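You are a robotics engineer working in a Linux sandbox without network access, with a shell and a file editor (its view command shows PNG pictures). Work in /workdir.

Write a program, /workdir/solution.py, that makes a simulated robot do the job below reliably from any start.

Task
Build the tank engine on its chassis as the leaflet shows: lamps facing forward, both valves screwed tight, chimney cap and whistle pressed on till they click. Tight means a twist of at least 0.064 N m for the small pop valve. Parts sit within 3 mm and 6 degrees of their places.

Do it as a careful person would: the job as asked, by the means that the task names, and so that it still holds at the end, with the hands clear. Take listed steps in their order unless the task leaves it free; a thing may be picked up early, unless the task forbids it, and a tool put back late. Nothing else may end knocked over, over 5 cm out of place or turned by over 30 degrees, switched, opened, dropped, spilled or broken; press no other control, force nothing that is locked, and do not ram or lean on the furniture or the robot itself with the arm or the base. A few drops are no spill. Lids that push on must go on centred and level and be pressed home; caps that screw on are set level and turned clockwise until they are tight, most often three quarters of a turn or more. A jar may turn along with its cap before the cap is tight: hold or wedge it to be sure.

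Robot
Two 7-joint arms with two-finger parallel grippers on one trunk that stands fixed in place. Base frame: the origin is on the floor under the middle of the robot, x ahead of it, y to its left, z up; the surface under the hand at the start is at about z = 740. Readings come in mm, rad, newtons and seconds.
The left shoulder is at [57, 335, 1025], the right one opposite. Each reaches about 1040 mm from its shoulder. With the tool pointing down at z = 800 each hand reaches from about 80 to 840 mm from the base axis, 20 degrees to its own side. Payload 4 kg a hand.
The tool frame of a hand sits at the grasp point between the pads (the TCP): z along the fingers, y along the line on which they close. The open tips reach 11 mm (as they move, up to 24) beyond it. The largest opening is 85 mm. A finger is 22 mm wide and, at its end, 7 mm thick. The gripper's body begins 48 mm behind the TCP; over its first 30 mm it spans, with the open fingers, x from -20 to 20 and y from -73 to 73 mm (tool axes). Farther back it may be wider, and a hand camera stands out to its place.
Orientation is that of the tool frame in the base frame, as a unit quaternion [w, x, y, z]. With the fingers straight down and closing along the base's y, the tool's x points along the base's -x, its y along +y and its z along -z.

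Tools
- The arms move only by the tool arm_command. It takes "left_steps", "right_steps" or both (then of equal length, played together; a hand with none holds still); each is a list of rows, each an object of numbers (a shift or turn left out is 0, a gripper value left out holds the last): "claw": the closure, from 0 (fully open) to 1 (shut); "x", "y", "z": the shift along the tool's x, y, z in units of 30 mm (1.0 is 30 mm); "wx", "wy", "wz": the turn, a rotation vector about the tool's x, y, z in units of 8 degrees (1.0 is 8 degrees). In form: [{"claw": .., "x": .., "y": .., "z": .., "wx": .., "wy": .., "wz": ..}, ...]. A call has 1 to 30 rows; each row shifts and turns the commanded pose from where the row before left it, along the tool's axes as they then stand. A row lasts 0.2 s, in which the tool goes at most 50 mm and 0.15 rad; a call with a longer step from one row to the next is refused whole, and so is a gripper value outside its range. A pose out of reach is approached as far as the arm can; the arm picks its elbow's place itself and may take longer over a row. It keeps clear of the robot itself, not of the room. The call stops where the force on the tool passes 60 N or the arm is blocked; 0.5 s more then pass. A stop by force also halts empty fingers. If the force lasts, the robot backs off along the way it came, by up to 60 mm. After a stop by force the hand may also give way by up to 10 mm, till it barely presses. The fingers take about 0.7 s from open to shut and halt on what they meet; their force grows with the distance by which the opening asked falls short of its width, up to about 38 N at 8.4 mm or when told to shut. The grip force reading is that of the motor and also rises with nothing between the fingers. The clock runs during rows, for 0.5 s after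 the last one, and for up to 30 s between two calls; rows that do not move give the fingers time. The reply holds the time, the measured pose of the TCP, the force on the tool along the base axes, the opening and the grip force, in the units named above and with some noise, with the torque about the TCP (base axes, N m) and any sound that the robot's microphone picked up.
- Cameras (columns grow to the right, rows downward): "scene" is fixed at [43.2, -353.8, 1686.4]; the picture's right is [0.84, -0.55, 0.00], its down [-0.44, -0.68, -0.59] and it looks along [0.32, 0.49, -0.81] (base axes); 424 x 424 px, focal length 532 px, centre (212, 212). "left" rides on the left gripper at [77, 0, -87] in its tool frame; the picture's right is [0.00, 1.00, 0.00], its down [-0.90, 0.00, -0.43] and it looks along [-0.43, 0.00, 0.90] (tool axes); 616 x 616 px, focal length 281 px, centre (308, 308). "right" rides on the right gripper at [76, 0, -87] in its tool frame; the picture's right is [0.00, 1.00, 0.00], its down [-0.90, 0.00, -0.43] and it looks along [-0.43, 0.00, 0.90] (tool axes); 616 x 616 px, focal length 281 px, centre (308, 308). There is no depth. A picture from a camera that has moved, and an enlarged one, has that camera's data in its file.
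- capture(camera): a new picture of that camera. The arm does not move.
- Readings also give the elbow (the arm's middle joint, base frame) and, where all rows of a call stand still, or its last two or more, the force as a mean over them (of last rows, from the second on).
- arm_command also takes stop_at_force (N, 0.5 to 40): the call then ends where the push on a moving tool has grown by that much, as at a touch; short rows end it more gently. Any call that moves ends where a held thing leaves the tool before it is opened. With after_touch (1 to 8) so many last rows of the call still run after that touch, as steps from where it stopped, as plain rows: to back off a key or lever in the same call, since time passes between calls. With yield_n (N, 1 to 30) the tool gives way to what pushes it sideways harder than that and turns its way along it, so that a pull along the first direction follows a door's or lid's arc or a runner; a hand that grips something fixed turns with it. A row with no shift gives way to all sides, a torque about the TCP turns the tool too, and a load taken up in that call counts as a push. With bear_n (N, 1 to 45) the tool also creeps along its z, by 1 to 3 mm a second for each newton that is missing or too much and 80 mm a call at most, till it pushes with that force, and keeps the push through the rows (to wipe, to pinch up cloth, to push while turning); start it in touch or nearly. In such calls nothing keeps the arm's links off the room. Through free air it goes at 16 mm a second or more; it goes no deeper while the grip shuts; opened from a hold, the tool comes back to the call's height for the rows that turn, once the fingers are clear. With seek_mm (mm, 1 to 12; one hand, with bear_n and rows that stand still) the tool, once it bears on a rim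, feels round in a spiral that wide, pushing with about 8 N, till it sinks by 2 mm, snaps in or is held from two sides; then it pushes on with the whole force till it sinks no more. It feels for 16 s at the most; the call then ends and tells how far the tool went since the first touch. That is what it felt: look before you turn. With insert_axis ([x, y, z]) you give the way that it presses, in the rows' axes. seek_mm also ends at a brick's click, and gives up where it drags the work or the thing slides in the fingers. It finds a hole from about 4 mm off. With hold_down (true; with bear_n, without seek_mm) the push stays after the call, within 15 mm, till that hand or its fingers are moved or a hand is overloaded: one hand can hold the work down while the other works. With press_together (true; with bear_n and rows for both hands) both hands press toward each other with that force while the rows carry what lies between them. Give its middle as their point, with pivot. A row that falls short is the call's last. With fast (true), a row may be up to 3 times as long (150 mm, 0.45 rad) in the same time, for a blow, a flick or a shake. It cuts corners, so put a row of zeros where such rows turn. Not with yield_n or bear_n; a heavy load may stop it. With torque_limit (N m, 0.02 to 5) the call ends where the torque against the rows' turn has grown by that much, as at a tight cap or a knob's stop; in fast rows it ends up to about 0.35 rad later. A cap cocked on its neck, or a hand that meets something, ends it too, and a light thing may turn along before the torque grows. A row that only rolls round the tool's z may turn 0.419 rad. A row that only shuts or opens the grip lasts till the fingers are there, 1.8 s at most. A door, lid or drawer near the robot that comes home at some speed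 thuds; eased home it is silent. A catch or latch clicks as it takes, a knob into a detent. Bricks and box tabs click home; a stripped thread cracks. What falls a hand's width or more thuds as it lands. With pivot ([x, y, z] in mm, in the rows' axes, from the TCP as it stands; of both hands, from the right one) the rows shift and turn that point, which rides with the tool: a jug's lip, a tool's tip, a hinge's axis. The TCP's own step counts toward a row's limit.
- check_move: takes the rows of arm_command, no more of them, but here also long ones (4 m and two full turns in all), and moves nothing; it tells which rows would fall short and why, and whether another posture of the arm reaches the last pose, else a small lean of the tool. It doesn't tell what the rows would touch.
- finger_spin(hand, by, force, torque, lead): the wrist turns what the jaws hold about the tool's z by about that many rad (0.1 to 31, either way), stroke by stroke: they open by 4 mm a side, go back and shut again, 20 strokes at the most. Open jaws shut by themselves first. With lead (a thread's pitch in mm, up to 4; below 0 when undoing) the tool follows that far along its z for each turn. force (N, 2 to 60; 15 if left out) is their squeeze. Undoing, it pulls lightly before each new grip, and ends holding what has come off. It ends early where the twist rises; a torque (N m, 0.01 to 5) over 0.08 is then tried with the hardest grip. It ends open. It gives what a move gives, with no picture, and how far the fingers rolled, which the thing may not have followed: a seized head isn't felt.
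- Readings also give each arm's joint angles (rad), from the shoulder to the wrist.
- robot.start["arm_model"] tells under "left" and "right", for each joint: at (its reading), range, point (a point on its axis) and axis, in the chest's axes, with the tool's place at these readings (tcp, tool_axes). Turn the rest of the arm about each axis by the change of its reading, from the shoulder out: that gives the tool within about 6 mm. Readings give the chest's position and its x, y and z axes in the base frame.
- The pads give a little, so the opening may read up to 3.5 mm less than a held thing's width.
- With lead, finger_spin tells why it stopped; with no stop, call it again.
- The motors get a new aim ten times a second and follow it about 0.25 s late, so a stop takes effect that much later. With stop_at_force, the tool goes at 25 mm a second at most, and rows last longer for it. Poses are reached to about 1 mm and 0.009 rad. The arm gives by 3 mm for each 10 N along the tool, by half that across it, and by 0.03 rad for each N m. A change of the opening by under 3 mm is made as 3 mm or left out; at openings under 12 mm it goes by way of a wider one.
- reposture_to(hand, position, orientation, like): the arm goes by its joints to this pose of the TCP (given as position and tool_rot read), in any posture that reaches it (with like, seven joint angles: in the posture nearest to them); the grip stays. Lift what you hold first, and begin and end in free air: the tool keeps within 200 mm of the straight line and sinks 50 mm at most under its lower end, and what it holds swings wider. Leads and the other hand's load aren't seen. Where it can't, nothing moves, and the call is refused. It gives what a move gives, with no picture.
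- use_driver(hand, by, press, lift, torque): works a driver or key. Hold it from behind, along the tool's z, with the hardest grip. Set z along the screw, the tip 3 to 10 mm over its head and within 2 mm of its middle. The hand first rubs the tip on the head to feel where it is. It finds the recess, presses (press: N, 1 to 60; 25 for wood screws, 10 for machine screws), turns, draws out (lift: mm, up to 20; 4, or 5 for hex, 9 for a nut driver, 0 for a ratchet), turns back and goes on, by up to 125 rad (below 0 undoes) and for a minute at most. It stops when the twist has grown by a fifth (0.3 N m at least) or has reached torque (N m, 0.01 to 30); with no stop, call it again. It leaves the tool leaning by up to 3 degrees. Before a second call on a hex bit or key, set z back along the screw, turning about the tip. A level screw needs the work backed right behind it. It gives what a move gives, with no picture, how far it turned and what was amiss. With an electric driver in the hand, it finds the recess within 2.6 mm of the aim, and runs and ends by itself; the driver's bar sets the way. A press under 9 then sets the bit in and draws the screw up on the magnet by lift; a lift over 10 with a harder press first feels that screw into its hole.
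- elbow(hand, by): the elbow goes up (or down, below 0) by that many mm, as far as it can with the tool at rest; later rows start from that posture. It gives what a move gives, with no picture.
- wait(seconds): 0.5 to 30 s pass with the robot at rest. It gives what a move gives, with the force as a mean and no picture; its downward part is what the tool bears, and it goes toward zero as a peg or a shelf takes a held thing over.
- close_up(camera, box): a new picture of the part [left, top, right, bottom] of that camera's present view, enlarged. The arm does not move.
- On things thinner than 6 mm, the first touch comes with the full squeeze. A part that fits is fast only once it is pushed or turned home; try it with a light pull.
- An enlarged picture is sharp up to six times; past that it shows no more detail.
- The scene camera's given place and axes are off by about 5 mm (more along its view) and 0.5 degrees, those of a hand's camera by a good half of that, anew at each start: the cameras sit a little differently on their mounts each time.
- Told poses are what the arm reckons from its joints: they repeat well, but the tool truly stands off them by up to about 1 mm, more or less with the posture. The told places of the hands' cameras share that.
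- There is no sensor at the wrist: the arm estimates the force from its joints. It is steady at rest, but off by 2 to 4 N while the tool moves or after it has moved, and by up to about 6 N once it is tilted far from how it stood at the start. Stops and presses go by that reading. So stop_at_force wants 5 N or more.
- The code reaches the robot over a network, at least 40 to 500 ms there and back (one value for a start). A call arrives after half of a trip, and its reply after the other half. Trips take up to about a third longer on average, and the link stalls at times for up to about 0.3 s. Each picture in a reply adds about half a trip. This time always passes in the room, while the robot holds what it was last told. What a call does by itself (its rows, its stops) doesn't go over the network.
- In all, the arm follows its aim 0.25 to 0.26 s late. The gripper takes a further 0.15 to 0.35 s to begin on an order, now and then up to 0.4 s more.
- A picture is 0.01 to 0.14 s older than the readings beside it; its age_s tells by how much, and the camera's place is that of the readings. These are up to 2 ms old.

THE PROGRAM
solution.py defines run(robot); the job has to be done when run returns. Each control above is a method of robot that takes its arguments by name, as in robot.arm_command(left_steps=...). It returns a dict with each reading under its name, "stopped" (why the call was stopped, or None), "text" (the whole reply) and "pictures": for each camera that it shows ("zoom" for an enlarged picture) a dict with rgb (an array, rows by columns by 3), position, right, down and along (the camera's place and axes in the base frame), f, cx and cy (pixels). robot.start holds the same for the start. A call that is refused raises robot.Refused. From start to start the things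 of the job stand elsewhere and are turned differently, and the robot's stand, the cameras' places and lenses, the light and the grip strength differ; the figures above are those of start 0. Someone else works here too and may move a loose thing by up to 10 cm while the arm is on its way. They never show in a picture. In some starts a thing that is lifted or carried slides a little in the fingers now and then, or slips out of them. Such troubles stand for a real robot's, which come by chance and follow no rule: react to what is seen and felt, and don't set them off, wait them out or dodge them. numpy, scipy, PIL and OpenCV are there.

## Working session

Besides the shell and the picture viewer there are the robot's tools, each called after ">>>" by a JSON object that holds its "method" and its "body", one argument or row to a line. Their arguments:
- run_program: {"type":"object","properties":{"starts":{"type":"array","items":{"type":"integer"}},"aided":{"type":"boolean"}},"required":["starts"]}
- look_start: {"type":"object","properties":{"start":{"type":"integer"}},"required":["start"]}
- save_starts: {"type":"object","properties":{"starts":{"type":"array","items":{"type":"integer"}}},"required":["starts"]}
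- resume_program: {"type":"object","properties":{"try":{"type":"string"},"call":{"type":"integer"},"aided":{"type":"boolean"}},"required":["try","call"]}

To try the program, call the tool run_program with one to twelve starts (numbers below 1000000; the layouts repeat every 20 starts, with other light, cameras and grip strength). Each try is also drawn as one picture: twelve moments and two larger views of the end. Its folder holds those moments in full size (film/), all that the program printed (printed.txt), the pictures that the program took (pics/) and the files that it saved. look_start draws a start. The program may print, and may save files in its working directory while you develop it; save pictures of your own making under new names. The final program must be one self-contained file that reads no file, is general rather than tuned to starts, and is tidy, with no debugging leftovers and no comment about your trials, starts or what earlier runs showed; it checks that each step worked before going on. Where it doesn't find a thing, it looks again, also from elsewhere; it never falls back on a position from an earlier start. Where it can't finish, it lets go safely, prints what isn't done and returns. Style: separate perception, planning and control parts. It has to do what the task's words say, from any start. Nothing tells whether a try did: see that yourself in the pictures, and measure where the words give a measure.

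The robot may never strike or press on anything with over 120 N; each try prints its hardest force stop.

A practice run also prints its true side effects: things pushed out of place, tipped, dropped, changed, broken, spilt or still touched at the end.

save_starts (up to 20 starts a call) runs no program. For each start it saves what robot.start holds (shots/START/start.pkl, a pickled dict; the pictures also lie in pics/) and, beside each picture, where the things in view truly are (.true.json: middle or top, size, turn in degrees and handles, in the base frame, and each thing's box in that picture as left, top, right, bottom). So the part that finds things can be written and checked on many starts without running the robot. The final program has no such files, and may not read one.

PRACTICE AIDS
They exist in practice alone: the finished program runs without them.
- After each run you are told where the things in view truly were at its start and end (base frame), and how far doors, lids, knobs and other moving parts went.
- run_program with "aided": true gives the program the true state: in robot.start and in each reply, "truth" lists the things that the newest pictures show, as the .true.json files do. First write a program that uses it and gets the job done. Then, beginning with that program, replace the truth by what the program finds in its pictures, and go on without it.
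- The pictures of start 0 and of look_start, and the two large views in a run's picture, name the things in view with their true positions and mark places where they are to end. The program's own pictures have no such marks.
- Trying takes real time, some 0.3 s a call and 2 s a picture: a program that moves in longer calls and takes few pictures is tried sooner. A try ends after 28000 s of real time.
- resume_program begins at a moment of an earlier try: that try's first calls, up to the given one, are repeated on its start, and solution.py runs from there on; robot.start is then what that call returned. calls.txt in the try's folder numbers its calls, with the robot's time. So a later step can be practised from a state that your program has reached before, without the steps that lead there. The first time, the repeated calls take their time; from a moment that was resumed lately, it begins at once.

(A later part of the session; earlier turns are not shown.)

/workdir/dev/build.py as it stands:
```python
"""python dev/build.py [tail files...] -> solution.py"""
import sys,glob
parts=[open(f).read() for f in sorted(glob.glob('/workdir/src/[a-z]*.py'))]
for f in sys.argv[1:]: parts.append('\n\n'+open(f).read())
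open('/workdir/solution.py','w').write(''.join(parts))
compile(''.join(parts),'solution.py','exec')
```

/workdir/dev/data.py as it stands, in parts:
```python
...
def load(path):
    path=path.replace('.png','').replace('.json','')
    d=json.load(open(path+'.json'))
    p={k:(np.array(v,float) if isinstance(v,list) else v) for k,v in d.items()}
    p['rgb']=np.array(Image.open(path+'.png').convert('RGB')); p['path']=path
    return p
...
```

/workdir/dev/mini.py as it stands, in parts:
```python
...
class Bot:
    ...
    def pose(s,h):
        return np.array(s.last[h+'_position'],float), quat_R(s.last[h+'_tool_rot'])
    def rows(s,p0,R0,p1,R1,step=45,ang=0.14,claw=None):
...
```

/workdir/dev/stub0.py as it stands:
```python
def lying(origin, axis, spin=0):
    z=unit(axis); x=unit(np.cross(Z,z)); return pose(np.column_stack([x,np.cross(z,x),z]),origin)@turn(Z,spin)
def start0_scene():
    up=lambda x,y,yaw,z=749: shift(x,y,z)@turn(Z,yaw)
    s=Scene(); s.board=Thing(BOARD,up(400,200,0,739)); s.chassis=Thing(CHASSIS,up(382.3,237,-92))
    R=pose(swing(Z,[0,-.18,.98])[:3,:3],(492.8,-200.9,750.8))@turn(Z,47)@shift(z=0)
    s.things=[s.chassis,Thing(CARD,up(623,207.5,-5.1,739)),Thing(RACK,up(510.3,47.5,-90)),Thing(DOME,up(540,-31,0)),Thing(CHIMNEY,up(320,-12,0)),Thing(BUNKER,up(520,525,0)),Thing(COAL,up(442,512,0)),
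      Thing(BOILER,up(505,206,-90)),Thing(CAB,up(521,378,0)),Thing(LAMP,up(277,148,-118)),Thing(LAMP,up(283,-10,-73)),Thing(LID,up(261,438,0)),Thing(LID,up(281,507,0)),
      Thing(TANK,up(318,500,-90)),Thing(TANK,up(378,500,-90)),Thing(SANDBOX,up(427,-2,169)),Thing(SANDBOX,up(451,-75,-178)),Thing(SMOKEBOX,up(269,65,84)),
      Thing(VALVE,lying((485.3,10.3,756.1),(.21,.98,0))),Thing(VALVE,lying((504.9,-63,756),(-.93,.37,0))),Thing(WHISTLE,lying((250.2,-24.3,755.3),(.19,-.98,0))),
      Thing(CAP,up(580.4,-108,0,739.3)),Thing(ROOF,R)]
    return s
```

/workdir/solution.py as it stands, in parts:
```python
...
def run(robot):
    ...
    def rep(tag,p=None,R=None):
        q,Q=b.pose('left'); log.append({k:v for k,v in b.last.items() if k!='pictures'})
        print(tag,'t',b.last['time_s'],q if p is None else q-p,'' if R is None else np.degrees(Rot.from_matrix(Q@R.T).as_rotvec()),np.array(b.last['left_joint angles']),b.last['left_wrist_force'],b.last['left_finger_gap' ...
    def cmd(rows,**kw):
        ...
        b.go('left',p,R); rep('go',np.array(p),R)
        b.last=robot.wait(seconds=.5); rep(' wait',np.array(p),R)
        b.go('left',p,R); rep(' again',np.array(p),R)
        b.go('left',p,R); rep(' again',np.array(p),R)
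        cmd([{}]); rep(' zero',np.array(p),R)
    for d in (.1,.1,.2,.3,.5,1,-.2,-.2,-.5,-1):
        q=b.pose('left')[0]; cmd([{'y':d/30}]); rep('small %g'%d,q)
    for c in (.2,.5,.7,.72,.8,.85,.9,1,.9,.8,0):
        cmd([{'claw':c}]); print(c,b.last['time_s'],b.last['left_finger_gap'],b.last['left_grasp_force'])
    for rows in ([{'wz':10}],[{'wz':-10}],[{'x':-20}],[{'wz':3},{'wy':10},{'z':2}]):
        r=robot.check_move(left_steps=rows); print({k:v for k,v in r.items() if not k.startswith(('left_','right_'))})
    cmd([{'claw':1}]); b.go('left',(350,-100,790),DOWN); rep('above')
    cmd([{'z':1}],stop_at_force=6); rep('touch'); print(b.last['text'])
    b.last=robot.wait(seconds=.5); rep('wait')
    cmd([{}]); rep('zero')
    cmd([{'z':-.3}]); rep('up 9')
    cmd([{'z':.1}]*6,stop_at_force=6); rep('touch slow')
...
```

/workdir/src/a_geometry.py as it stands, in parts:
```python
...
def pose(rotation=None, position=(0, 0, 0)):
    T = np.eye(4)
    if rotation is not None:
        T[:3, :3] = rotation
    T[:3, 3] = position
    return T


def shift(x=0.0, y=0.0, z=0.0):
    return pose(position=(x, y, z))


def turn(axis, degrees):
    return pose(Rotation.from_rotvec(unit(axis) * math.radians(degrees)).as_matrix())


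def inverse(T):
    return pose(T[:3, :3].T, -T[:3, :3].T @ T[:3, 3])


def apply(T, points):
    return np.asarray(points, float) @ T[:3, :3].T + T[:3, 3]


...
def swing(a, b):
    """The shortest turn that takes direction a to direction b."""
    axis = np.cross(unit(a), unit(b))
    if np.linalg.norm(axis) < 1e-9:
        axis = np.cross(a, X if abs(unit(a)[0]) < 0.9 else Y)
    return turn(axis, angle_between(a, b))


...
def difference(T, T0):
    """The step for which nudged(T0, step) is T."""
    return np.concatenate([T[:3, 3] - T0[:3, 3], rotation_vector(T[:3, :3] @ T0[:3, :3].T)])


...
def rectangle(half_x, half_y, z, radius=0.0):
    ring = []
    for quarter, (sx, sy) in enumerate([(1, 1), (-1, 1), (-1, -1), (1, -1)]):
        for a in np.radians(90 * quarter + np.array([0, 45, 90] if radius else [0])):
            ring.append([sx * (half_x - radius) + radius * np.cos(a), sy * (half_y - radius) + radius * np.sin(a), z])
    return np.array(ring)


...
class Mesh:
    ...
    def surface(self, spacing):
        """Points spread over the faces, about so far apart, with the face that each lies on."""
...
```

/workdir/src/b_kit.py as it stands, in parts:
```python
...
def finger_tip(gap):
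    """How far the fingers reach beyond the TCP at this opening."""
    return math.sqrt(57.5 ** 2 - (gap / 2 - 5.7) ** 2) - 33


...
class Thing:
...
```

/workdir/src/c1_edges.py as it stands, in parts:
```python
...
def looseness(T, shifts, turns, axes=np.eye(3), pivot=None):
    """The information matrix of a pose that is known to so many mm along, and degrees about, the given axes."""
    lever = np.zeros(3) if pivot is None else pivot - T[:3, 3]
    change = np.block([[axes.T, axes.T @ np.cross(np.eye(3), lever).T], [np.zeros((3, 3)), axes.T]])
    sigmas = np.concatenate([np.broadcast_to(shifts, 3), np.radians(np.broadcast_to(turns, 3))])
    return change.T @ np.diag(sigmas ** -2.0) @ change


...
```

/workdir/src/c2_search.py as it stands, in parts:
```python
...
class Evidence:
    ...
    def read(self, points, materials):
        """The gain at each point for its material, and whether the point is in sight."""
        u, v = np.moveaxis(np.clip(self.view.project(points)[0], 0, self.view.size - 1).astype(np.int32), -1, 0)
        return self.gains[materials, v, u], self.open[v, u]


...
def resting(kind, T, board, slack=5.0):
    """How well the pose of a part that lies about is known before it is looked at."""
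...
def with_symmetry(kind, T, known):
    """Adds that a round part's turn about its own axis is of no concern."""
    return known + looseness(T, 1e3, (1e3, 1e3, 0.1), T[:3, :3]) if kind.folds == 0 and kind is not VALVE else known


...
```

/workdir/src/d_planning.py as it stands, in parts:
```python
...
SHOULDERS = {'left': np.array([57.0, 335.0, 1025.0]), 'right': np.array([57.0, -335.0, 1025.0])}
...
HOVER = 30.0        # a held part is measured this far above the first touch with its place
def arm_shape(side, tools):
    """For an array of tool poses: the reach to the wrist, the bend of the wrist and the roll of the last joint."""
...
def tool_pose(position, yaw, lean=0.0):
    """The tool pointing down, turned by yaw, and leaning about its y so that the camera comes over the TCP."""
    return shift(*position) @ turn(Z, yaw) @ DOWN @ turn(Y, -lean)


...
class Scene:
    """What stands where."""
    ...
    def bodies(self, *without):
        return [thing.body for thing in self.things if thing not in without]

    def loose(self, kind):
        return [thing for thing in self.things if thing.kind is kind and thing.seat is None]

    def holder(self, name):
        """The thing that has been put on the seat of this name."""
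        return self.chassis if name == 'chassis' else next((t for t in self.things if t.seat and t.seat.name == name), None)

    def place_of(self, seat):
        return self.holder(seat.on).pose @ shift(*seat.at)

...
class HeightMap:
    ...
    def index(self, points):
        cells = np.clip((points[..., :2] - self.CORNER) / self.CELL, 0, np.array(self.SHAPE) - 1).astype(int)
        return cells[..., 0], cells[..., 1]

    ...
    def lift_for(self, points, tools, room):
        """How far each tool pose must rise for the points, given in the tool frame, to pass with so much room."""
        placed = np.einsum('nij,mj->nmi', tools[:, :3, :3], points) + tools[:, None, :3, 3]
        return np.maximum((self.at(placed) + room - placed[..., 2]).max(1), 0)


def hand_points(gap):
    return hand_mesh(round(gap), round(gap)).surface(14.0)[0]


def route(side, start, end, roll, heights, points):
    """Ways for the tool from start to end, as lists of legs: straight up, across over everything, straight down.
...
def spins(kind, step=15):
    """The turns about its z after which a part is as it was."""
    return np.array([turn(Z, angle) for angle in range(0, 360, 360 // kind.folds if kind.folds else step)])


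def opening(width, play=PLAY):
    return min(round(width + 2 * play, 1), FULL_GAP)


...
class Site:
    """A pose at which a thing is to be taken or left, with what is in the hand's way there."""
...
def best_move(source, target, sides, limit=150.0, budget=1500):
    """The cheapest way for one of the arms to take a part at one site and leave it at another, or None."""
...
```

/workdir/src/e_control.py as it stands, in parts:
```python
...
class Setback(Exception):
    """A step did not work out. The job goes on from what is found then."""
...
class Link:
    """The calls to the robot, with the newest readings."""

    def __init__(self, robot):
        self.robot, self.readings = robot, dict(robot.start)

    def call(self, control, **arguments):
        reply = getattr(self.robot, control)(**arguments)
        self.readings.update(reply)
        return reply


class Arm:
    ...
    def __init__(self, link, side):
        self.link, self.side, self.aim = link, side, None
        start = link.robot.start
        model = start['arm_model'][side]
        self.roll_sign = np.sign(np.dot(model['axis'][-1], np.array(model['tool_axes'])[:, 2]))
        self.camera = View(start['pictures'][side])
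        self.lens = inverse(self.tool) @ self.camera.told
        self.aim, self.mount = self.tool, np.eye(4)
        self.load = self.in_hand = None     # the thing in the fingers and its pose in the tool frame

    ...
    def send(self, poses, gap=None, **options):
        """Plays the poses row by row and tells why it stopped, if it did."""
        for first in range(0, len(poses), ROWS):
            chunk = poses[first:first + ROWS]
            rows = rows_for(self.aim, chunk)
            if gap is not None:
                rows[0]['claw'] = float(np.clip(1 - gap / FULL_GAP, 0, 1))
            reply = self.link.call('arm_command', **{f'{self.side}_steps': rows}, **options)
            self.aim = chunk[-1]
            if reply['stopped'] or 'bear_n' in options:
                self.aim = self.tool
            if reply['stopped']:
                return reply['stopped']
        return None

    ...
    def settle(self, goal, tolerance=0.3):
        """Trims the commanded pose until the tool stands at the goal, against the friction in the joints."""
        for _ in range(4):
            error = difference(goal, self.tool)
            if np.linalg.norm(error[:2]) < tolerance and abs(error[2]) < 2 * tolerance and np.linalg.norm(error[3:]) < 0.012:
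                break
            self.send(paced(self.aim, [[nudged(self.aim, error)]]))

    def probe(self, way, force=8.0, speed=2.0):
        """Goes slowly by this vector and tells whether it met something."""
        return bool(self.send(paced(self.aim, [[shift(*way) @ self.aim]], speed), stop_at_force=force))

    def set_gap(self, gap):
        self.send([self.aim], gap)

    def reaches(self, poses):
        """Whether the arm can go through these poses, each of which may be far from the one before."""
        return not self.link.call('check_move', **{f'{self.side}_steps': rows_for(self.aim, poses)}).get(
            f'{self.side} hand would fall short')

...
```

```bash
cd /workdir && df -h /workdir | tail -1 && cat > src/f_job.py <<'EOF'


# ======================================================================================
# The job
# ======================================================================================

PARKING = {'left': (350.0, 660.0, 1080.0), 'right': (330.0, -560.0, 1080.0)}
SQUEEZE = 10.0      # the fingers are asked to close this far into a part, which gives their full force


def raised(T, height):
    return shift(z=height) @ T


class Builder:
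    def __init__(self, robot):
        self.link = Link(robot)
        self.arms = {side: Arm(self.link, side) for side in SHOULDERS}
        self.scene = Scene()

    # ---- Getting about

    def outline(self, arm, gap=None):
        """Points on the hand and on what it holds, in the tool frame."""
        points = [hand_points(arm.gap)] + ([hand_points(gap)] if gap else [])
        if arm.load:
            points.append(apply(arm.in_hand, arm.load.kind.mesh.surface(6.0)[0]))
        return np.concatenate(points)

    def travel(self, arm, goal, gap=None):
        """Takes the tool over everything to the goal, with the other arm out of the way."""
        for other in self.arms.values():
            if other is not arm and np.linalg.norm(other.tool[:3, 3] - PARKING[other.side]) > 20:
                self.park(other)
        self.go(arm, goal, gap)

    def go(self, arm, goal, gap=None):
        heights = self.scene.heights(arm.load, margin=8)
        for up, across, down in route(arm.side, arm.aim, goal, arm.roll, heights, self.outline(arm, gap)):
            if arm.reaches(up + across[1::2] + down):
                return arm.move(up, across, down, gap=gap)
        raise Setback(f'the {arm.side} arm cannot get there')

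    def park(self, arm):
        poses = np.array([tool_pose(PARKING[arm.side], yaw) for yaw in range(0, 360, 15)])
        rolls = arm_shape(arm.side, poses)[2]
        self.go(arm, poses[np.argmin(abs(rolls - np.clip(arm.roll, -120, 120)))])

    def above(self, arm, tool, gap, least):
        """A pose over this one at which the hand is clear of everything, at least so much higher."""
        lift = self.scene.heights(arm.load, margin=2).lift_for(self.outline(arm, gap), tool[None], 6)[0]
        return raised(tool, max(lift, least))

    # ---- Looking

    def calibrate(self, arm):
        """Finds how the camera sits on the hand from views of the chassis from four sides."""
        chassis, views = self.scene.chassis, []
        spot = apply(chassis.pose, [110, 0, FOOTPLATE])
        poses = np.array([tool_pose(spot + Z * 75, yaw) for yaw in range(0, 360, 10)])
        rolls = arm_shape(arm.side, poses)[2]
        for k, roll in enumerate(np.sign(arm.roll) * np.array([135, 45, -45, -135])):
            self.travel(arm, raised(poses[np.argmin(abs(rolls - roll))], 70 * (k % 2)), FULL_GAP)
            views.append(arm.look(spot + rectangle(60, 60, 0), 0))
        known = looseness(chassis.pose, (6, 6, 0.5), (0.15, 0.15, 2))
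        found = fit(CHASSIS.mesh, chassis.pose, views, known, self.scene.bodies(chassis), (8, 5, 3, 2, 1.2), mount=np.eye(4))
        arm.mount, chassis.pose = views[0].mount, found.pose

    # ---- Handling

    def take(self, arm, thing, move):
        """Looks at a loose part from just above, closes the fingers on it and lifts it."""
        scene, kind = self.scene, thing.kind
        grip, gap = inverse(thing.pose) @ move.take.tool, opening(move.width, move.take.play)
        self.travel(arm, self.above(arm, move.take.tool, gap, 45), gap)
        view = arm.look(apply(thing.pose, kind.mesh.corners))
        found = fit(kind.mesh, thing.pose, [view], resting(kind, thing.pose, scene.board, 3), scene.bodies(thing), (5, 3, 1.5, 1))
        thing.pose, tool = found.pose, found.pose @ grip
        first_touch = apply(thing.pose, kind.mesh.corners)[:, 2].max() - apply(tool, [0, 0, finger_tip(gap)])[2] + 12
        arm.move([raised(tool, arm.aim[2, 3] - tool[2, 3])], [raised(tool, first_touch)])
        if arm.probe(tool[:3, 3] - arm.aim[:3, 3], speed=5):
            raise Setback(f'the fingers met something on their way to the {kind.name}')
        arm.settle(tool, 0.7)
        in_hand = inverse(arm.tool) @ thing.pose
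        arm.set_gap(move.width - SQUEEZE)
        if not -4.5 < arm.gap - move.width < 2.5:
            raise Setback(f'the fingers did not close on the {kind.name}')
        in_hand[1, 3] = inverse(grip)[1, 3]
        arm.load, arm.in_hand = thing, in_hand

    def aligned(self, arm, seat):
        """Measures the held part and its place in one picture; gives the tool pose at which the two meet."""
        scene, thing, base = self.scene, arm.load, self.scene.holder(seat.on)
        kind, tool, place = thing.kind, arm.tool, scene.place_of(seat)
        held = tool @ arm.in_hand
        view = arm.look(np.concatenate([apply(T, kind.mesh.corners) for T in (held, place @ np.diag([1, 1, 0, 1]))]), 20)
        known = looseness(held, (1.0, 0.3, 1.0), (0.7, 3, 0.7), tool[:3, :3], apply(tool, [0, 0, 15]))
        thing.pose = fit(kind.mesh, held, [view], with_symmetry(kind, held, known), scene.bodies(thing), (4, 2, 1)).pose
        arm.in_hand = inverse(tool) @ thing.pose
        known = with_symmetry(base.kind, base.pose, looseness(base.pose, (2, 2, 0.2), (0.1, 0.1, 0.4), pivot=place[:3, 3]))
        seen = fit(base.kind.mesh, base.pose, [view], known, scene.bodies(base), (3, 2, 1)).pose
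        return nearest_match(kind, thing.pose, seen @ shift(*seat.at)) @ inverse(arm.in_hand)

    def put(self, arm, seat, move):
        thing = arm.load
        self.travel(arm, self.above(arm, move.leave.tool, None, seat.depth + HOVER))
        goal = self.aligned(arm, seat)
        arm.move([raised(goal, arm.aim[2, 3] - goal[2, 3])], [raised(goal, seat.depth + 3)])
        arm.settle(raised(goal, seat.depth + 3), 0.5)
        met = arm.probe(-Z * (seat.depth + 8))
        print('  PUT', seat.name, met, (arm.tool[:3, 3] - goal[:3, 3]).round(1))
        if seat.joint == 'click':
            print(arm.link.readings['text'])
            arm.send([arm.aim] * 10, bear_n=28, insert_axis=(-Z @ arm.aim[:3, :3]).tolist())
            print('  PRESSED', (arm.tool[:3, 3] - goal[:3, 3]).round(1), arm.link.readings['text'])
        thing.pose, thing.seat = nearest_match(thing.kind, thing.pose, self.scene.place_of(seat)), seat
        gap = opening(move.width, move.leave.play)
        arm.set_gap(gap)
        arm.load = None
        arm.move([self.above(arm, arm.aim, gap, 45)])
        self.verify(arm, thing)

    def verify(self, arm, thing):
        scene, kind = self.scene, thing.kind
        view = arm.look(apply(thing.pose, kind.mesh.corners), 20)
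        known = with_symmetry(kind, thing.pose, looseness(thing.pose, (1, 1, 3), (3, 3, 3)))
        fit(kind.mesh, thing.pose, [view], known, scene.bodies(thing), (4, 2, 1))

    def fill(self, seat):
        scene = self.scene
        options = [(best_move(Site(scene, thing, thing.pose), Site(scene, thing, scene.place_of(seat)), self.arms), thing)
                   for thing in scene.loose(seat.kind)]
        move, thing = min((option for option in options if option[0]), key=lambda option: option[0].cost)
        arm = self.arms[move.side]
        self.take(arm, thing, move)
        self.put(arm, seat, move)
EOF
python - <<'EOF'
s=open('/workdir/src/d_planning.py').read()
s=s.replace('''def opening(width''','''def nearest_match(kind, T, place):
    """The pose that is as good as the place for this kind of part and needs the least turn from T."""
    if kind.folds == 0:
        return pose(swing(T[:3, 2], place[:3, 2])[:3, :3] @ T[:3, :3], place[:3, 3])
    return max(place @ spins(kind), key=lambda match: np.trace(match[:3, :3].T @ T[:3, :3]))


def opening(width''')
open('/workdir/src/d_planning.py','w').write(s)
EOF
cat > dev/trace.py <<'EOF'
import pickle, time, traceback
np.set_printoptions(precision=2,suppress=True,linewidth=200)
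KINDS={k.name:k for k in LOOSE_KINDS+(CHASSIS,BOARD,CARD)}
MESHNAME={id(k.mesh):n for n,k in KINDS.items()}
LOG=[]; CALLS=[0]
_call=Link.call
def call(self,control,**a):
    CALLS[0]+=1
    r=_call(self,control,**a)
    if control in('arm_command','finger_spin','reposture_to','wait'):
        side='right' if 'right_steps' in a or a.get('hand')=='right' else 'left'
        rows=a.get(side+'_steps',[])
        print('   #%d %s %s n%d'%(CALLS[0],control[:4],side[0],len(rows)),{k:v for k,v in a.items() if not k.endswith('_steps') and k not in('insert_axis','hand')} or '','t%.0f'%r['time_s'],np.array(r[side+'_position']),'F',np.array(r[side+'_wrist_force']),'gap',r[side+'_finger_gap'],r[side+'_grasp_force'],(r['stopped'] or '')[:90],{k:str(v)[:150] for k,v in r.items() if not k.startswith(('left_','right_','chest')) and k not in('text','time_s','stopped','pictures','truth')} or '')
    if control=='check_move' and any('fall short' in k for k in r): print('   #%d check'%CALLS[0],[str(v)[:260] for k,v in r.items() if 'fall short' in k])
    return r
Link.call=call
_look=Arm.look
def look(self,*a,**k):
    v=_look(self,*a,**k); v.call=CALLS[0]; v.tool=self.tool; v.gap=self.gap; v.side=self.side; return v
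Arm.look=look
_fit=fit
QUIET=[False]
def fit(mesh,start,views,known,others=(),reaches=(4,2,1),mount=None):
    t0=time.time(); r=_fit(mesh,start,views,known,others,reaches,mount)
    if not QUIET[0] and all(hasattr(v,'call') for v in views):
        name=MESHNAME.get(id(mesh),'?'); d=difference(r.pose,start)
        LOG.append(dict(name=name,start=start,known=known,others=[(MESHNAME.get(id(m),'?'),T) for m,T in others],reaches=reaches,pose=r.pose,support=r.support,shown=r.shown,views=[dict(call=v.call,tool=v.tool,gap=v.gap,mount=v.mount,side=v.side) for v in views],by=traceback.extract_stack()[-2].name))
        print('  fit[%d] %s %s'%(len(LOG)-1,LOG[-1]['by'],name),[v.call for v in views],'at',r.pose[:3,3],'moved',d[:3],np.degrees(d[3:]),'sup %.2f n%d'%(r.support,r.shown),'' if mount is None else ('mount',difference(views[0].mount,np.eye(4))*[1,1,1,57.3,57.3,57.3]))
    return r
STATES={}
def dump_state(b):
    return dict(things=[(t.kind.name,t.pose,t.seat and t.seat.name,t.fast) for t in b.scene.things],board=b.scene.board.pose,
      arms={s:(a.aim,a.mount,a.lens,a.roll_sign,a.camera.f,b.scene.things.index(a.load) if a.load else None,a.in_hand) for s,a in b.arms.items()},calls=CALLS[0],readings={k:v for k,v in b.link.readings.items() if k not in('pictures','truth')})
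def load_state(robot,st):
    b=Builder.__new__(Builder); seats={s.name:s for s in LEAFLET}
    class R: start=dict(st['readings'],pictures={s:dict(rgb=np.zeros((616,616,3),'u1'),f=st['arms'][s][4],cx=308,cy=308,right=X,down=Y,along=Z,position=X) for s in SHOULDERS})
    b.__init__(R); b.link.robot=robot
    b.scene.things=[Thing(KINDS[n],T,seats.get(s),f) for n,T,s,f in st['things']]; b.scene.board=Thing(BOARD,st['board']); b.scene.chassis=[t for t in b.scene.things if t.kind is CHASSIS][0]
    for s,a in b.arms.items():
        a.aim,a.mount,a.lens,a.roll_sign,_,i,a.in_hand=st['arms'][s]; a.load=None if i is None else b.scene.things[i]
    CALLS[0]=st['calls']; return b
def mark(b,name):
    STATES[name]=dump_state(b); print('== %s  call %d'%(name,CALLS[0])); save()
def save(): pickle.dump(dict(log=LOG,states=STATES),open('trace.pkl','wb'))
EOF
cat > dev/exp1.py <<'EOF'
def run(robot):
    b=Builder(robot); b.scene=start0_scene()
    try:
        b.calibrate(b.arms['right']); b.calibrate(b.arms['left'])
        for seat in LEAFLET[:4]:
            mark(b,seat.name); b.fill(seat)
        mark(b,'end')
    except Exception: traceback.print_exc(file=__import__('sys').stdout)
    save()
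EOF
python dev/build.py dev/trace.py dev/stub0.py dev/exp1.py
```

```text
/dev/vda        252G  2.0G   80G   3% /
```

>>> {"method": "run_program", "body": {
  "starts": [0]
}}

```text
start 0: the program ran to its end; ended at 65 s after 33 calls; force stops 0; side effects: side tank a is still touched; picture: runs/009_start0/film.png
truly, at the start (base frame, mm): engine chassis middle [382.0, 237.0, 789.0], turned -92.0 degrees; side tank middle [318.0, 500.0, 772.0], turned -90.0 degrees; filler lid middle [281.0, 507.0, 755.0], turned 27.0 degrees; small sandbox middle [451.0, -75.0, 759.0], turned -178.0 degrees; engine headlamp middle [283.0, -10.0, 758.0], turned -73.0 degrees; side tank middle [378.0, 500.0, 772.0], turned -90.0 degrees; filler lid middle [261.0, 438.0, 755.0], turned -39.0 degrees; small sandbox middle [427.0, -2.0, 759.0], turned 169.0 degrees; engine headlamp middle [277.0, 148.0, 758.0], turned -118.0 degrees; smokebox middle [269.0, 65.0, 792.0], turned 84.0 degrees; engine boiler middle [505.0, 206.0, 795.0], turned -90.0 degrees; chimney middle [320.0, -12.0, 767.0], turned -54.0 degrees; brass dome cover middle [540.0, -31.0, 763.0], turned 34.0 degrees; coal bunker middle [520.0, 525.0, 774.0], turned 0.0 degrees; coal load middle [442.0, 512.0, 758.0], turned 0.0 degrees; engine cab middle [521.0, 378.0, 793.0], turned 0.0 degrees
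truly, at the end (base frame, mm): engine chassis middle [382.0, 237.0, 789.0], turned -92.0 degrees; side tank middle [347.0, 522.0, 772.0], turned -90.0 degrees; filler lid middle [281.0, 507.0, 755.0], turned 27.0 degrees; small sandbox middle [451.0, -75.0, 759.0], turned -178.0 degrees; engine headlamp middle [283.0, -10.0, 758.0], turned -73.0 degrees; side tank middle [378.0, 500.0, 772.0], turned -90.0 degrees; filler lid middle [261.0, 438.0, 755.0], turned -39.0 degrees; small sandbox middle [427.0, -2.0, 759.0], turned 169.0 degrees; engine headlamp middle [277.0, 148.0, 758.0], turned -118.0 degrees; smokebox middle [269.0, 65.0, 792.0], turned 84.0 degrees; engine boiler middle [505.0, 206.0, 795.0], turned -90.0 degrees; chimney middle [320.0, -12.0, 767.0], turned -54.0 degrees; brass dome cover middle [540.0, -31.0, 763.0], turned 34.0 degrees; coal bunker middle [520.0, 525.0, 774.0], turned 0.0 degrees; coal load middle [442.0, 512.0, 758.0], turned 0.0 degrees; engine cab middle [521.0, 378.0, 793.0], turned 0.0 degrees
9  0.4] gap 85.1 0.0  {"right joints allow a turn about the tool's z of": '[1.745, -5.411]'}
  fit[0] calibrate chassis [5, 8, 11, 14] at [382.43 238.23 749.01] moved [0.13 1.23 0.01] [ 0.08  0.01 -0.02] sup 0.67 n1889 ('mount', array([ 1.73, -1.58,  0.04, -0.09,  0.18,  0.03]))
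   #16 arm_ r n17  t30 [ 328.9 -560.1 1080.8] F [1. 1. 0.] gap 85.1 0.0  {"right joints allow a turn about the tool's z of": '[2.443, -4.538]'}
   #18 arm_ l n17  t35 [377.1 127.8 896.1] F [1.9 1.  0. ] gap 85.1 0.0  {"left joints allow a turn about the tool's z of": '[1.396, -6.283]'}
   #21 arm_ l n16  t40 [378.5 128.2 966.2] F [0.  0.3 0.6] gap 85.1 0.1  {"left joints allow a turn about the tool's z of": '[2.967, -4.538]'}
   #24 arm_ l n16  t45 [378.2 128.7 896.5] F [ 0.5 -0.3  1. ] gap 85.1 0.0  {"left joints allow a turn about the tool's z of": '[4.538, -4.189]'}
   #27 arm_ l n16  t50 [378.3 128.7 966.3] F [ 0.9 -1.5  1.6] gap 85.1 0.0  {"left joints allow a turn about the tool's z of": '[6.109, -1.396]'}
  fit[1] calibrate chassis [19, 22, 25, 28] at [383.03 236.02 748.96] moved [ 0.6  -2.21 -0.05] [ 0.03 -0.09 -0.05] sup 0.67 n1851 ('mount', array([ 1.99,  3.44,  0.16, -0.09, -0.17, -0.17]))
== left side tank  call 28
   #30 arm_ l n11  t60 [317.3 500.6 846.2] F [ 0.5 -0.6  0.4] gap 34.0 0.1  {"left joints allow a turn about the tool's z of": '[5.411, -3.665]'}
  fit[2] take side tank [31] at [319.05 499.86 748.46] moved [ 1.05 -0.14 -0.54] [ 0.25  0.   -0.06] sup 0.74 n638 
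   #32 arm_ l n3  t63 [319.1 499.5 829.4] F [-0.5 -0.9  1.2] gap 34.0 0.1  {"left joints allow a turn about the tool's z of": '[5.411, -3.665]'}
   #33 arm_ l n6 {'stop_at_force': 8.0} t65 [319.7 500.1 814.2] F [-1.  -0.4  1.5] gap 34.0 0.0 stopped in row 6 (left hand): the force on the tool changed by as much as was asked; the c {"left joints allow a turn about the tool's z of": '[5.236, -3.491]', 'stopped in row 6 (left hand)': "the force on the tool changed by as much as was asked; the commanded pose now lies on the row's line, as far along as the tool got"}
Traceback (most recent call last):
  File "solution.py", line 1424, in run
    mark(b,seat.name); b.fill(seat)
                       ~~~~~~^^^^^^
  File "solution.py", line 1355, in fill
    self.take(arm, thing, move)
    ~~~~~~~~~^^^^^^^^^^^^^^^^^^
  File "solution.py", line 1302, in take
    raise Setback(f'the fingers met something on their way to the {kind.name}')
<run_path>.Setback: the fingers met something on their way to the side tank
```

View /workdir/runs/009_start0/film.png

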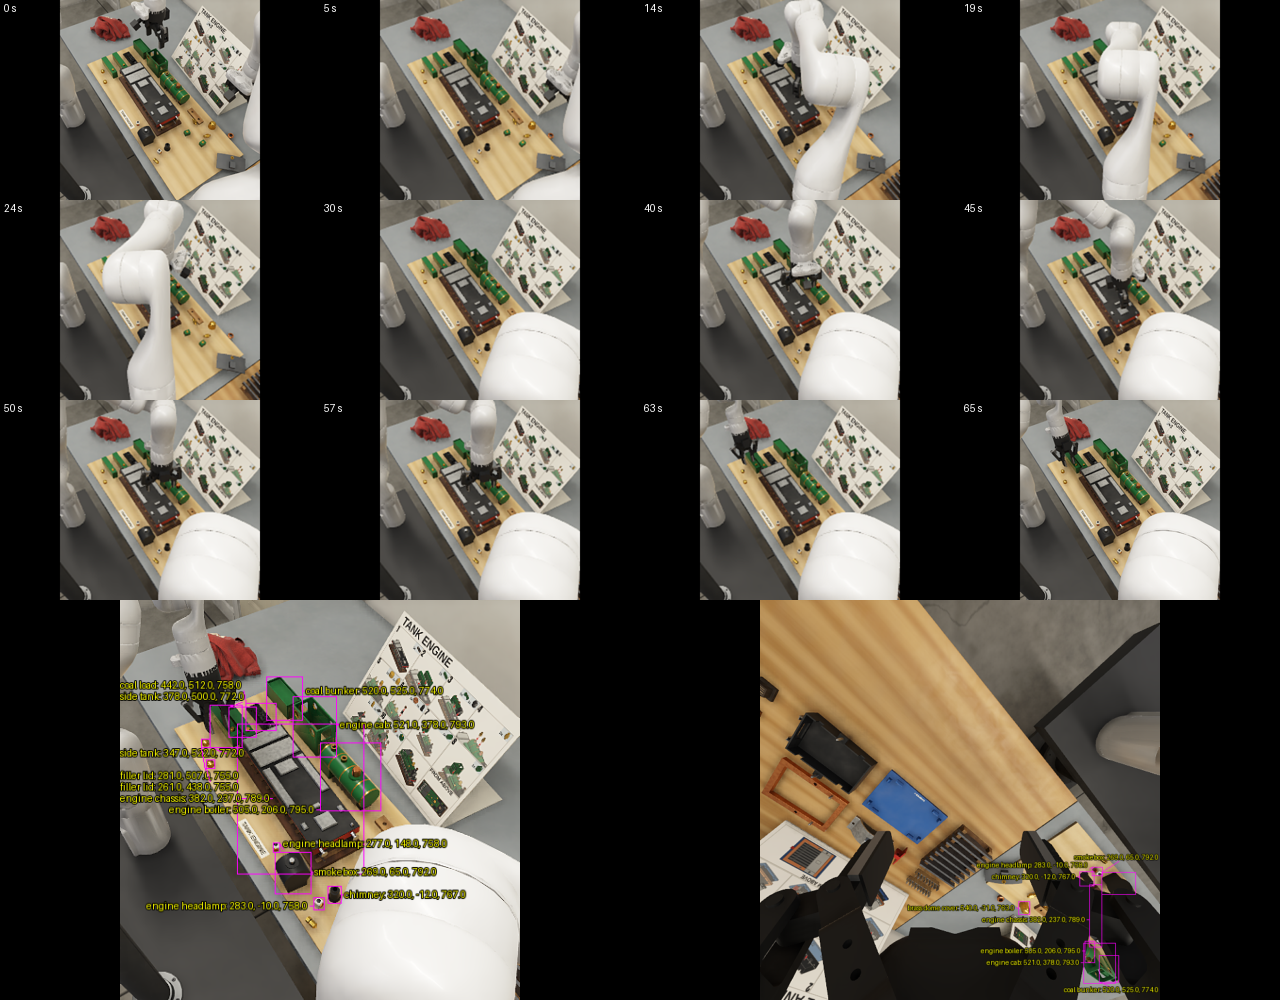

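```bash
cd /workdir && ls runs/009_start0 runs/009_start0/film; tail -8 runs/009_start0/calls.txt
```

```text
runs/009_start0:
calls.txt
film
film.png
pics
printed.txt
solution.py
trace.pkl

runs/009_start0/film:
00_0s.png
01_5s.png
02_14s.png
03_19s.png
04_24s.png
05_30s.png
06_40s.png
07_45s.png
08_50s.png
09_57s.png
10_63s.png
11_65s.png
26 45.9 s check_move
27 50.0 s arm_command
28 50.4 s close_up
29 57.2 s check_move
30 60.4 s arm_command
31 60.8 s close_up
32 62.6 s arm_command
33 64.6 s arm_command
```

```bash
cd /workdir && python - <<'EOF'
from PIL import Image
import glob
fs=sorted(glob.glob('runs/009_start0/film/*.png'))[-3:]
ims=[Image.open(f).convert('RGB') for f in fs]
print(ims[0].size)
M=Image.new('RGB',(1600,400))
for i,im in enumerate(ims):
    s=im.size[0]/424
    M.paste(im.crop([int(v*s) for v in (30,40,190,200)]).resize((400,400),Image.LANCZOS),(400*i,0))
M.paste(Image.open('runs/009_start0/pics/031_zoom.png').resize((400,400)),(1200,0))
M.save('view/a.png')
EOF
```

```text
(640, 400)Traceback (most recent call last):
  File "<stdin>", line 10, in <module>
    fp = builtins.open(filename, "rb")
FileNotFoundError: [Errno 2] No such file or directory: 'runs/009_start0/pics/031_zoom.png'
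```

View /workdir/view/a.png

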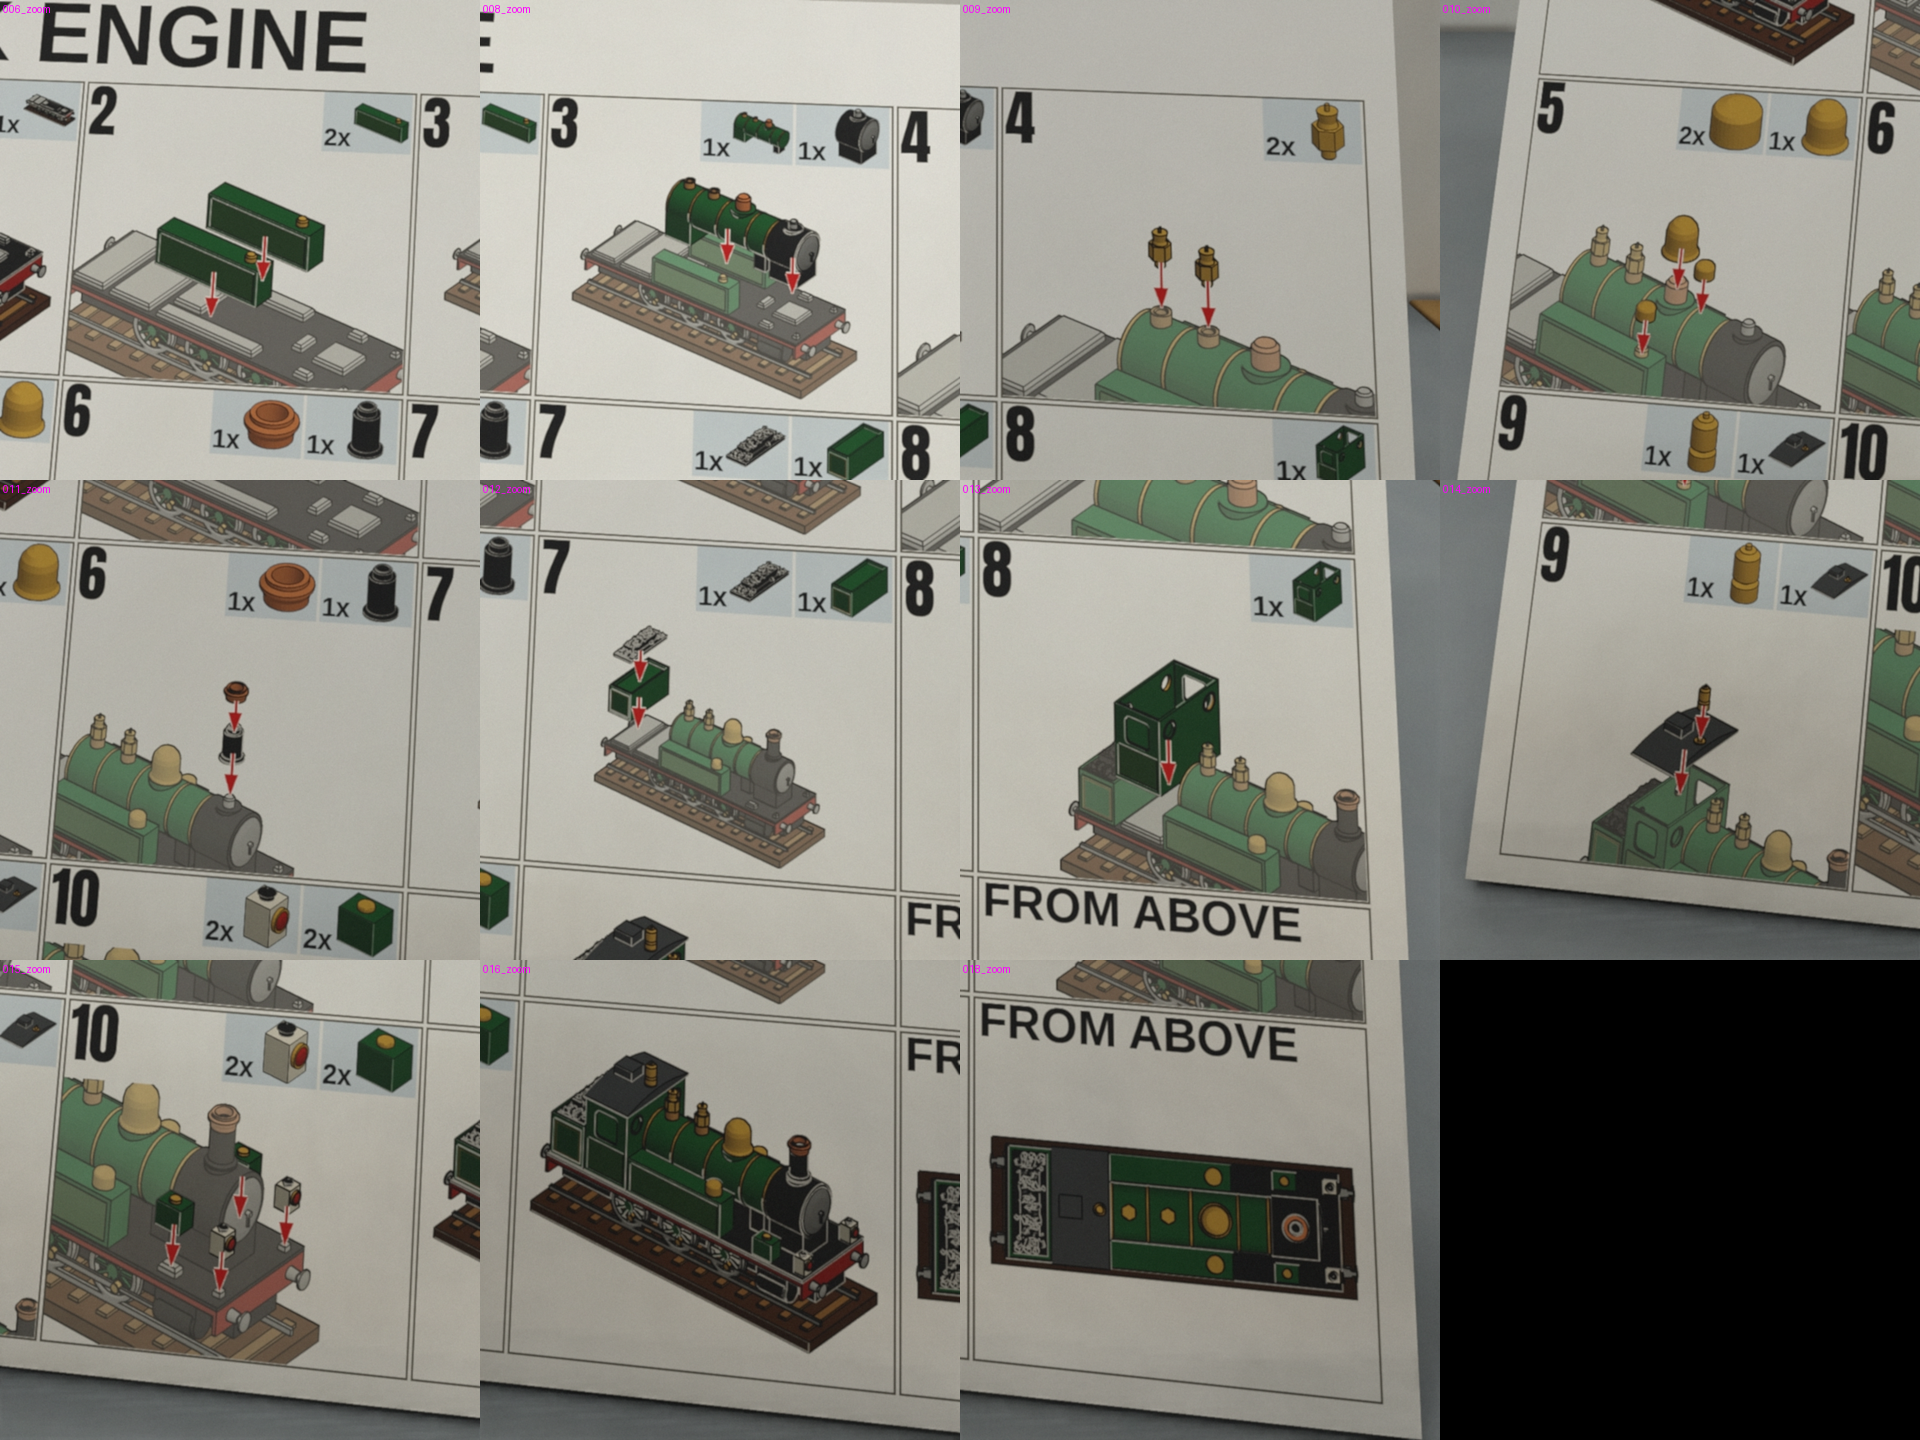

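```bash
cd /workdir && ls runs/009_start0/pics/*.png | xargs -n1 basename | tr '\n' ' '; awk '{printf "%s:%s ",$1,substr($4,1,5)}' runs/009_start0/calls.txt; python - <<'EOF'
from PIL import Image
import glob
fs=sorted(glob.glob('runs/009_start0/film/*.png'))[-3:]
ims=[Image.open(f).convert('RGB') for f in fs]
M=Image.new('RGB',(1200,300))
for i,im in enumerate(ims):
    M.paste(im.crop((150,40,300,190)).resize((300,300),Image.LANCZOS),(300*i,0))
M.paste(Image.open(sorted(glob.glob('runs/009_start0/pics/*.png'))[-1]).resize((300,300)),(900,0))
M.save('view/a.png')
EOF
```

```text
000_left.png 000_right.png 000_scene.png 006_zoom.png 010_zoom.png 014_zoom.png 018_zoom.png 024_zoom.png 028_zoom.png 032_zoom.png 036_zoom.png 041_zoom.png 1:check 2:arm_c 3:check 4:arm_c 5:close 6:check 7:arm_c 8:close 9:check 10:arm_c 11:close 12:check 13:arm_c 14:close 15:check 16:arm_c 17:check 18:arm_c 19:close 20:check 21:arm_c 22:close 23:check 24:arm_c 25:close 26:check 27:arm_c 28:close 29:check 30:arm_c 31:close 32:arm_c 33:arm_c 
```

View /workdir/view/a.png

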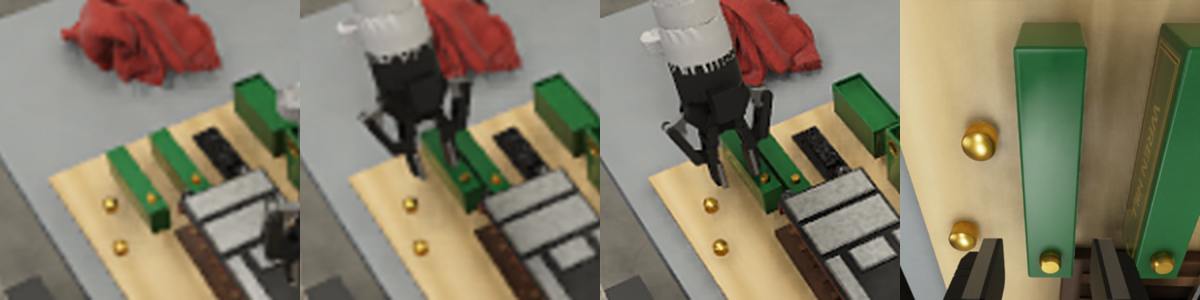

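```bash
cd /workdir
python - <<'EOF'
s=open('/workdir/dev/trace.py').read()
s=s.replace("v.call=CALLS[0];","v.call=PICS[0]; PICS[0]+=1;").replace("CALLS=[0]","CALLS=[0]; PICS=[0]")
s=s.replace("if not k.startswith(('left_','right_','chest'))","if not k.startswith(('left_','right_','chest','left joints','right joints','stopped'))").replace("(r['stopped'] or '')[:90]","(r['stopped'] or '').replace('the force on the tool changed by as much as was asked','TOUCH').split('; the c')[0][:120]")
open('/workdir/dev/trace.py','w').write(s)
s=open('/workdir/src/f_job.py').read()
s=s.replace('''        first_touch = apply(thing.pose, kind.mesh.corners)[:, 2].max() - apply(tool, [0, 0, finger_tip(gap)])[2] + 12
        arm.move([raised(tool, arm.aim[2, 3] - tool[2, 3])], [raised(tool, first_touch)])
        if arm.probe(tool[:3, 3] - arm.aim[:3, 3], speed=5):
''','''        clear = raised(tool, arm.aim[2, 3] - tool[2, 3])
        arm.move([clear])
        if arm.probe(tool[:3, 3] - arm.aim[:3, 3], speed=4):
            arm.move([clear])
''')
open('/workdir/src/f_job.py','w').write(s)
EOF
cat > dev/exp1.py <<'EOF'
def run(robot):
    b=Builder(robot); b.scene=start0_scene()
    try:
        b.calibrate(b.arms['right']); b.calibrate(b.arms['left'])
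        for seat in LEAFLET[:4]:
            mark(b,seat.name)
            try: b.fill(seat)
            except Setback as e:
                print(e); b.scene.loose(TANK)[0].pose=shift(347.5,522,749)@turn(Z,-90); b.fill(seat)
        mark(b,'end')
    except Exception: traceback.print_exc(file=__import__('sys').stdout)
    save()
EOF
python dev/build.py dev/trace.py dev/stub0.py dev/exp1.py
```

```text
(no output)
```

>>> {"method": "run_program", "body": {
  "starts": [0]
}}

```text
start 0: the program ran to its end; ended at 108 s after 61 calls; force stops 0; side effects: none; picture: runs/010_start0/film.png
truly, at the start (base frame, mm): engine chassis middle [382.0, 237.0, 789.0], turned -92.0 degrees; side tank middle [318.0, 500.0, 772.0], turned -90.0 degrees; filler lid middle [281.0, 507.0, 755.0], turned 27.0 degrees; small sandbox middle [451.0, -75.0, 759.0], turned -178.0 degrees; engine headlamp middle [283.0, -10.0, 758.0], turned -73.0 degrees; side tank middle [378.0, 500.0, 772.0], turned -90.0 degrees; filler lid middle [261.0, 438.0, 755.0], turned -39.0 degrees; small sandbox middle [427.0, -2.0, 759.0], turned 169.0 degrees; engine headlamp middle [277.0, 148.0, 758.0], turned -118.0 degrees; smokebox middle [269.0, 65.0, 792.0], turned 84.0 degrees; engine boiler middle [505.0, 206.0, 795.0], turned -90.0 degrees; chimney middle [320.0, -12.0, 767.0], turned -54.0 degrees; brass dome cover middle [540.0, -31.0, 763.0], turned 34.0 degrees; coal bunker middle [520.0, 525.0, 774.0], turned 0.0 degrees; coal load middle [442.0, 512.0, 758.0], turned 0.0 degrees; engine cab middle [521.0, 378.0, 793.0], turned 0.0 degrees
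truly, at the end (base frame, mm): engine chassis middle [382.0, 237.0, 789.0], turned -92.0 degrees; side tank middle [424.0, 236.0, 845.0], turned -92.0 degrees; filler lid middle [281.0, 507.0, 755.0], turned 27.0 degrees; small sandbox middle [451.0, -75.0, 759.0], turned -178.0 degrees; engine headlamp middle [283.0, -10.0, 758.0], turned -73.0 degrees; side tank middle [365.0, 368.0, 852.0], turned -90.0 degrees; filler lid middle [261.0, 438.0, 755.0], turned -39.0 degrees; small sandbox middle [427.0, -2.0, 759.0], turned 169.0 degrees; engine headlamp middle [277.0, 148.0, 758.0], turned -118.0 degrees; smokebox middle [269.0, 65.0, 792.0], turned 84.0 degrees; engine boiler middle [505.0, 206.0, 795.0], turned -90.0 degrees; chimney middle [320.0, -12.0, 767.0], turned -54.0 degrees; brass dome cover middle [540.0, -31.0, 763.0], turned 34.0 degrees; coal bunker middle [520.0, 525.0, 774.0], turned 0.0 degrees; coal load middle [442.0, 512.0, 758.0], turned 0.0 degrees; engine cab middle [521.0, 378.0, 793.0], turned 0.0 degrees
#51 arm_ l n12 {'stop_at_force': 8.0} t92 [379.5 501.8 804.8] F [ 0.9 -0.3  1.3] gap 34.5 0.0  
   #52 arm_ l n1  t93 [379.4 501.1 804.9] F [-0.5 -0.2  0.1] gap 34.5 0.1  
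   #53 arm_ l n1  t94 [379.2 501.3 805. ] F [-1.1  0.8  0.3] gap 26.0 35.0  
   #55 arm_ l n12  t98 [344.8 267.5 906.7] F [ 1.  -0.6 -0.2] gap 16.3 0.0 stopped in row 11 (left hand): the held thing left the tool 
the left arm did not arrive (stopped in row 11 (left hand): the held thing left the tool; the commanded pose is now the measured one)
   #57 arm_ l n10  t102 [347.1 523.7 850.2] F [ 0.2 -0.2 -0.7] gap 34.5 0.0  
  fit[7] take side tank [12] at [348.12 520.98 749.04] moved [ 0.62 -1.02  0.04] [-0.01 -0.01  0.72] sup 0.04 n634 
   #59 arm_ l n1  t103 [348.3 522.  850.4] F [0.5 0.5 1.1] gap 34.5 0.0  
   #60 arm_ l n12 {'stop_at_force': 8.0} t107 [348.2 522.7 804.9] F [ 0.3 -0.9  0.7] gap 34.5 0.2  
   #61 arm_ l n1  t108 [348.1 522.6 804.9] F [ 0.4 -1.1  0.7] gap 16.3 0.1  
Traceback (most recent call last):
  File "solution.py", line 1426, in run
    try: b.fill(seat)
         ~~~~~~^^^^^^
  File "solution.py", line 1357, in fill
    self.put(arm, seat, move)
    ~~~~~~~~^^^^^^^^^^^^^^^^^
  File "solution.py", line 1327, in put
    self.travel(arm, self.above(arm, move.leave.tool, None, seat.depth + HOVER))
    ~~~~~~~~~~~^^^^^^^^^^^^^^^^^^^^^^^^^^^^^^^^^^^^^^^^^^^^^^^^^^^^^^^^^^^^^^^^^
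  File "solution.py", line 1255, in travel
    self.go(arm, goal, gap)
    ~~~~~~~^^^^^^^^^^^^^^^^
  File "solution.py", line 1261, in go
    return arm.move(up, across, down, gap=gap)
           ~~~~~~~~^^^^^^^^^^^^^^^^^^^^^^^^^^^
  File "solution.py", line 1185, in move
    raise Setback(f'the {self.side} arm did not arrive ({stopped or "it fell short"})')
<run_path>.Setback: the left arm did not arrive (stopped in row 11 (left hand): the held thing left the tool; the commanded pose is now the measured one)

During handling of the above exception, another exception occurred:

Traceback (most recent call last):
  File "solution.py", line 1428, in run
    print(e); b.scene.loose(TANK)[0].pose=shift(347.5,522,749)@turn(Z,-90); b.fill(seat)
                                                                            ~~~~~~^^^^^^
  File "solution.py", line 1356, in fill
    self.take(arm, thing, move)
    ~~~~~~~~~^^^^^^^^^^^^^^^^^^
  File "solution.py", line 1308, in take
    raise Setback(f'the fingers did not close on the {kind.name}')
<run_path>.Setback: the fingers did not close on the side tank
```

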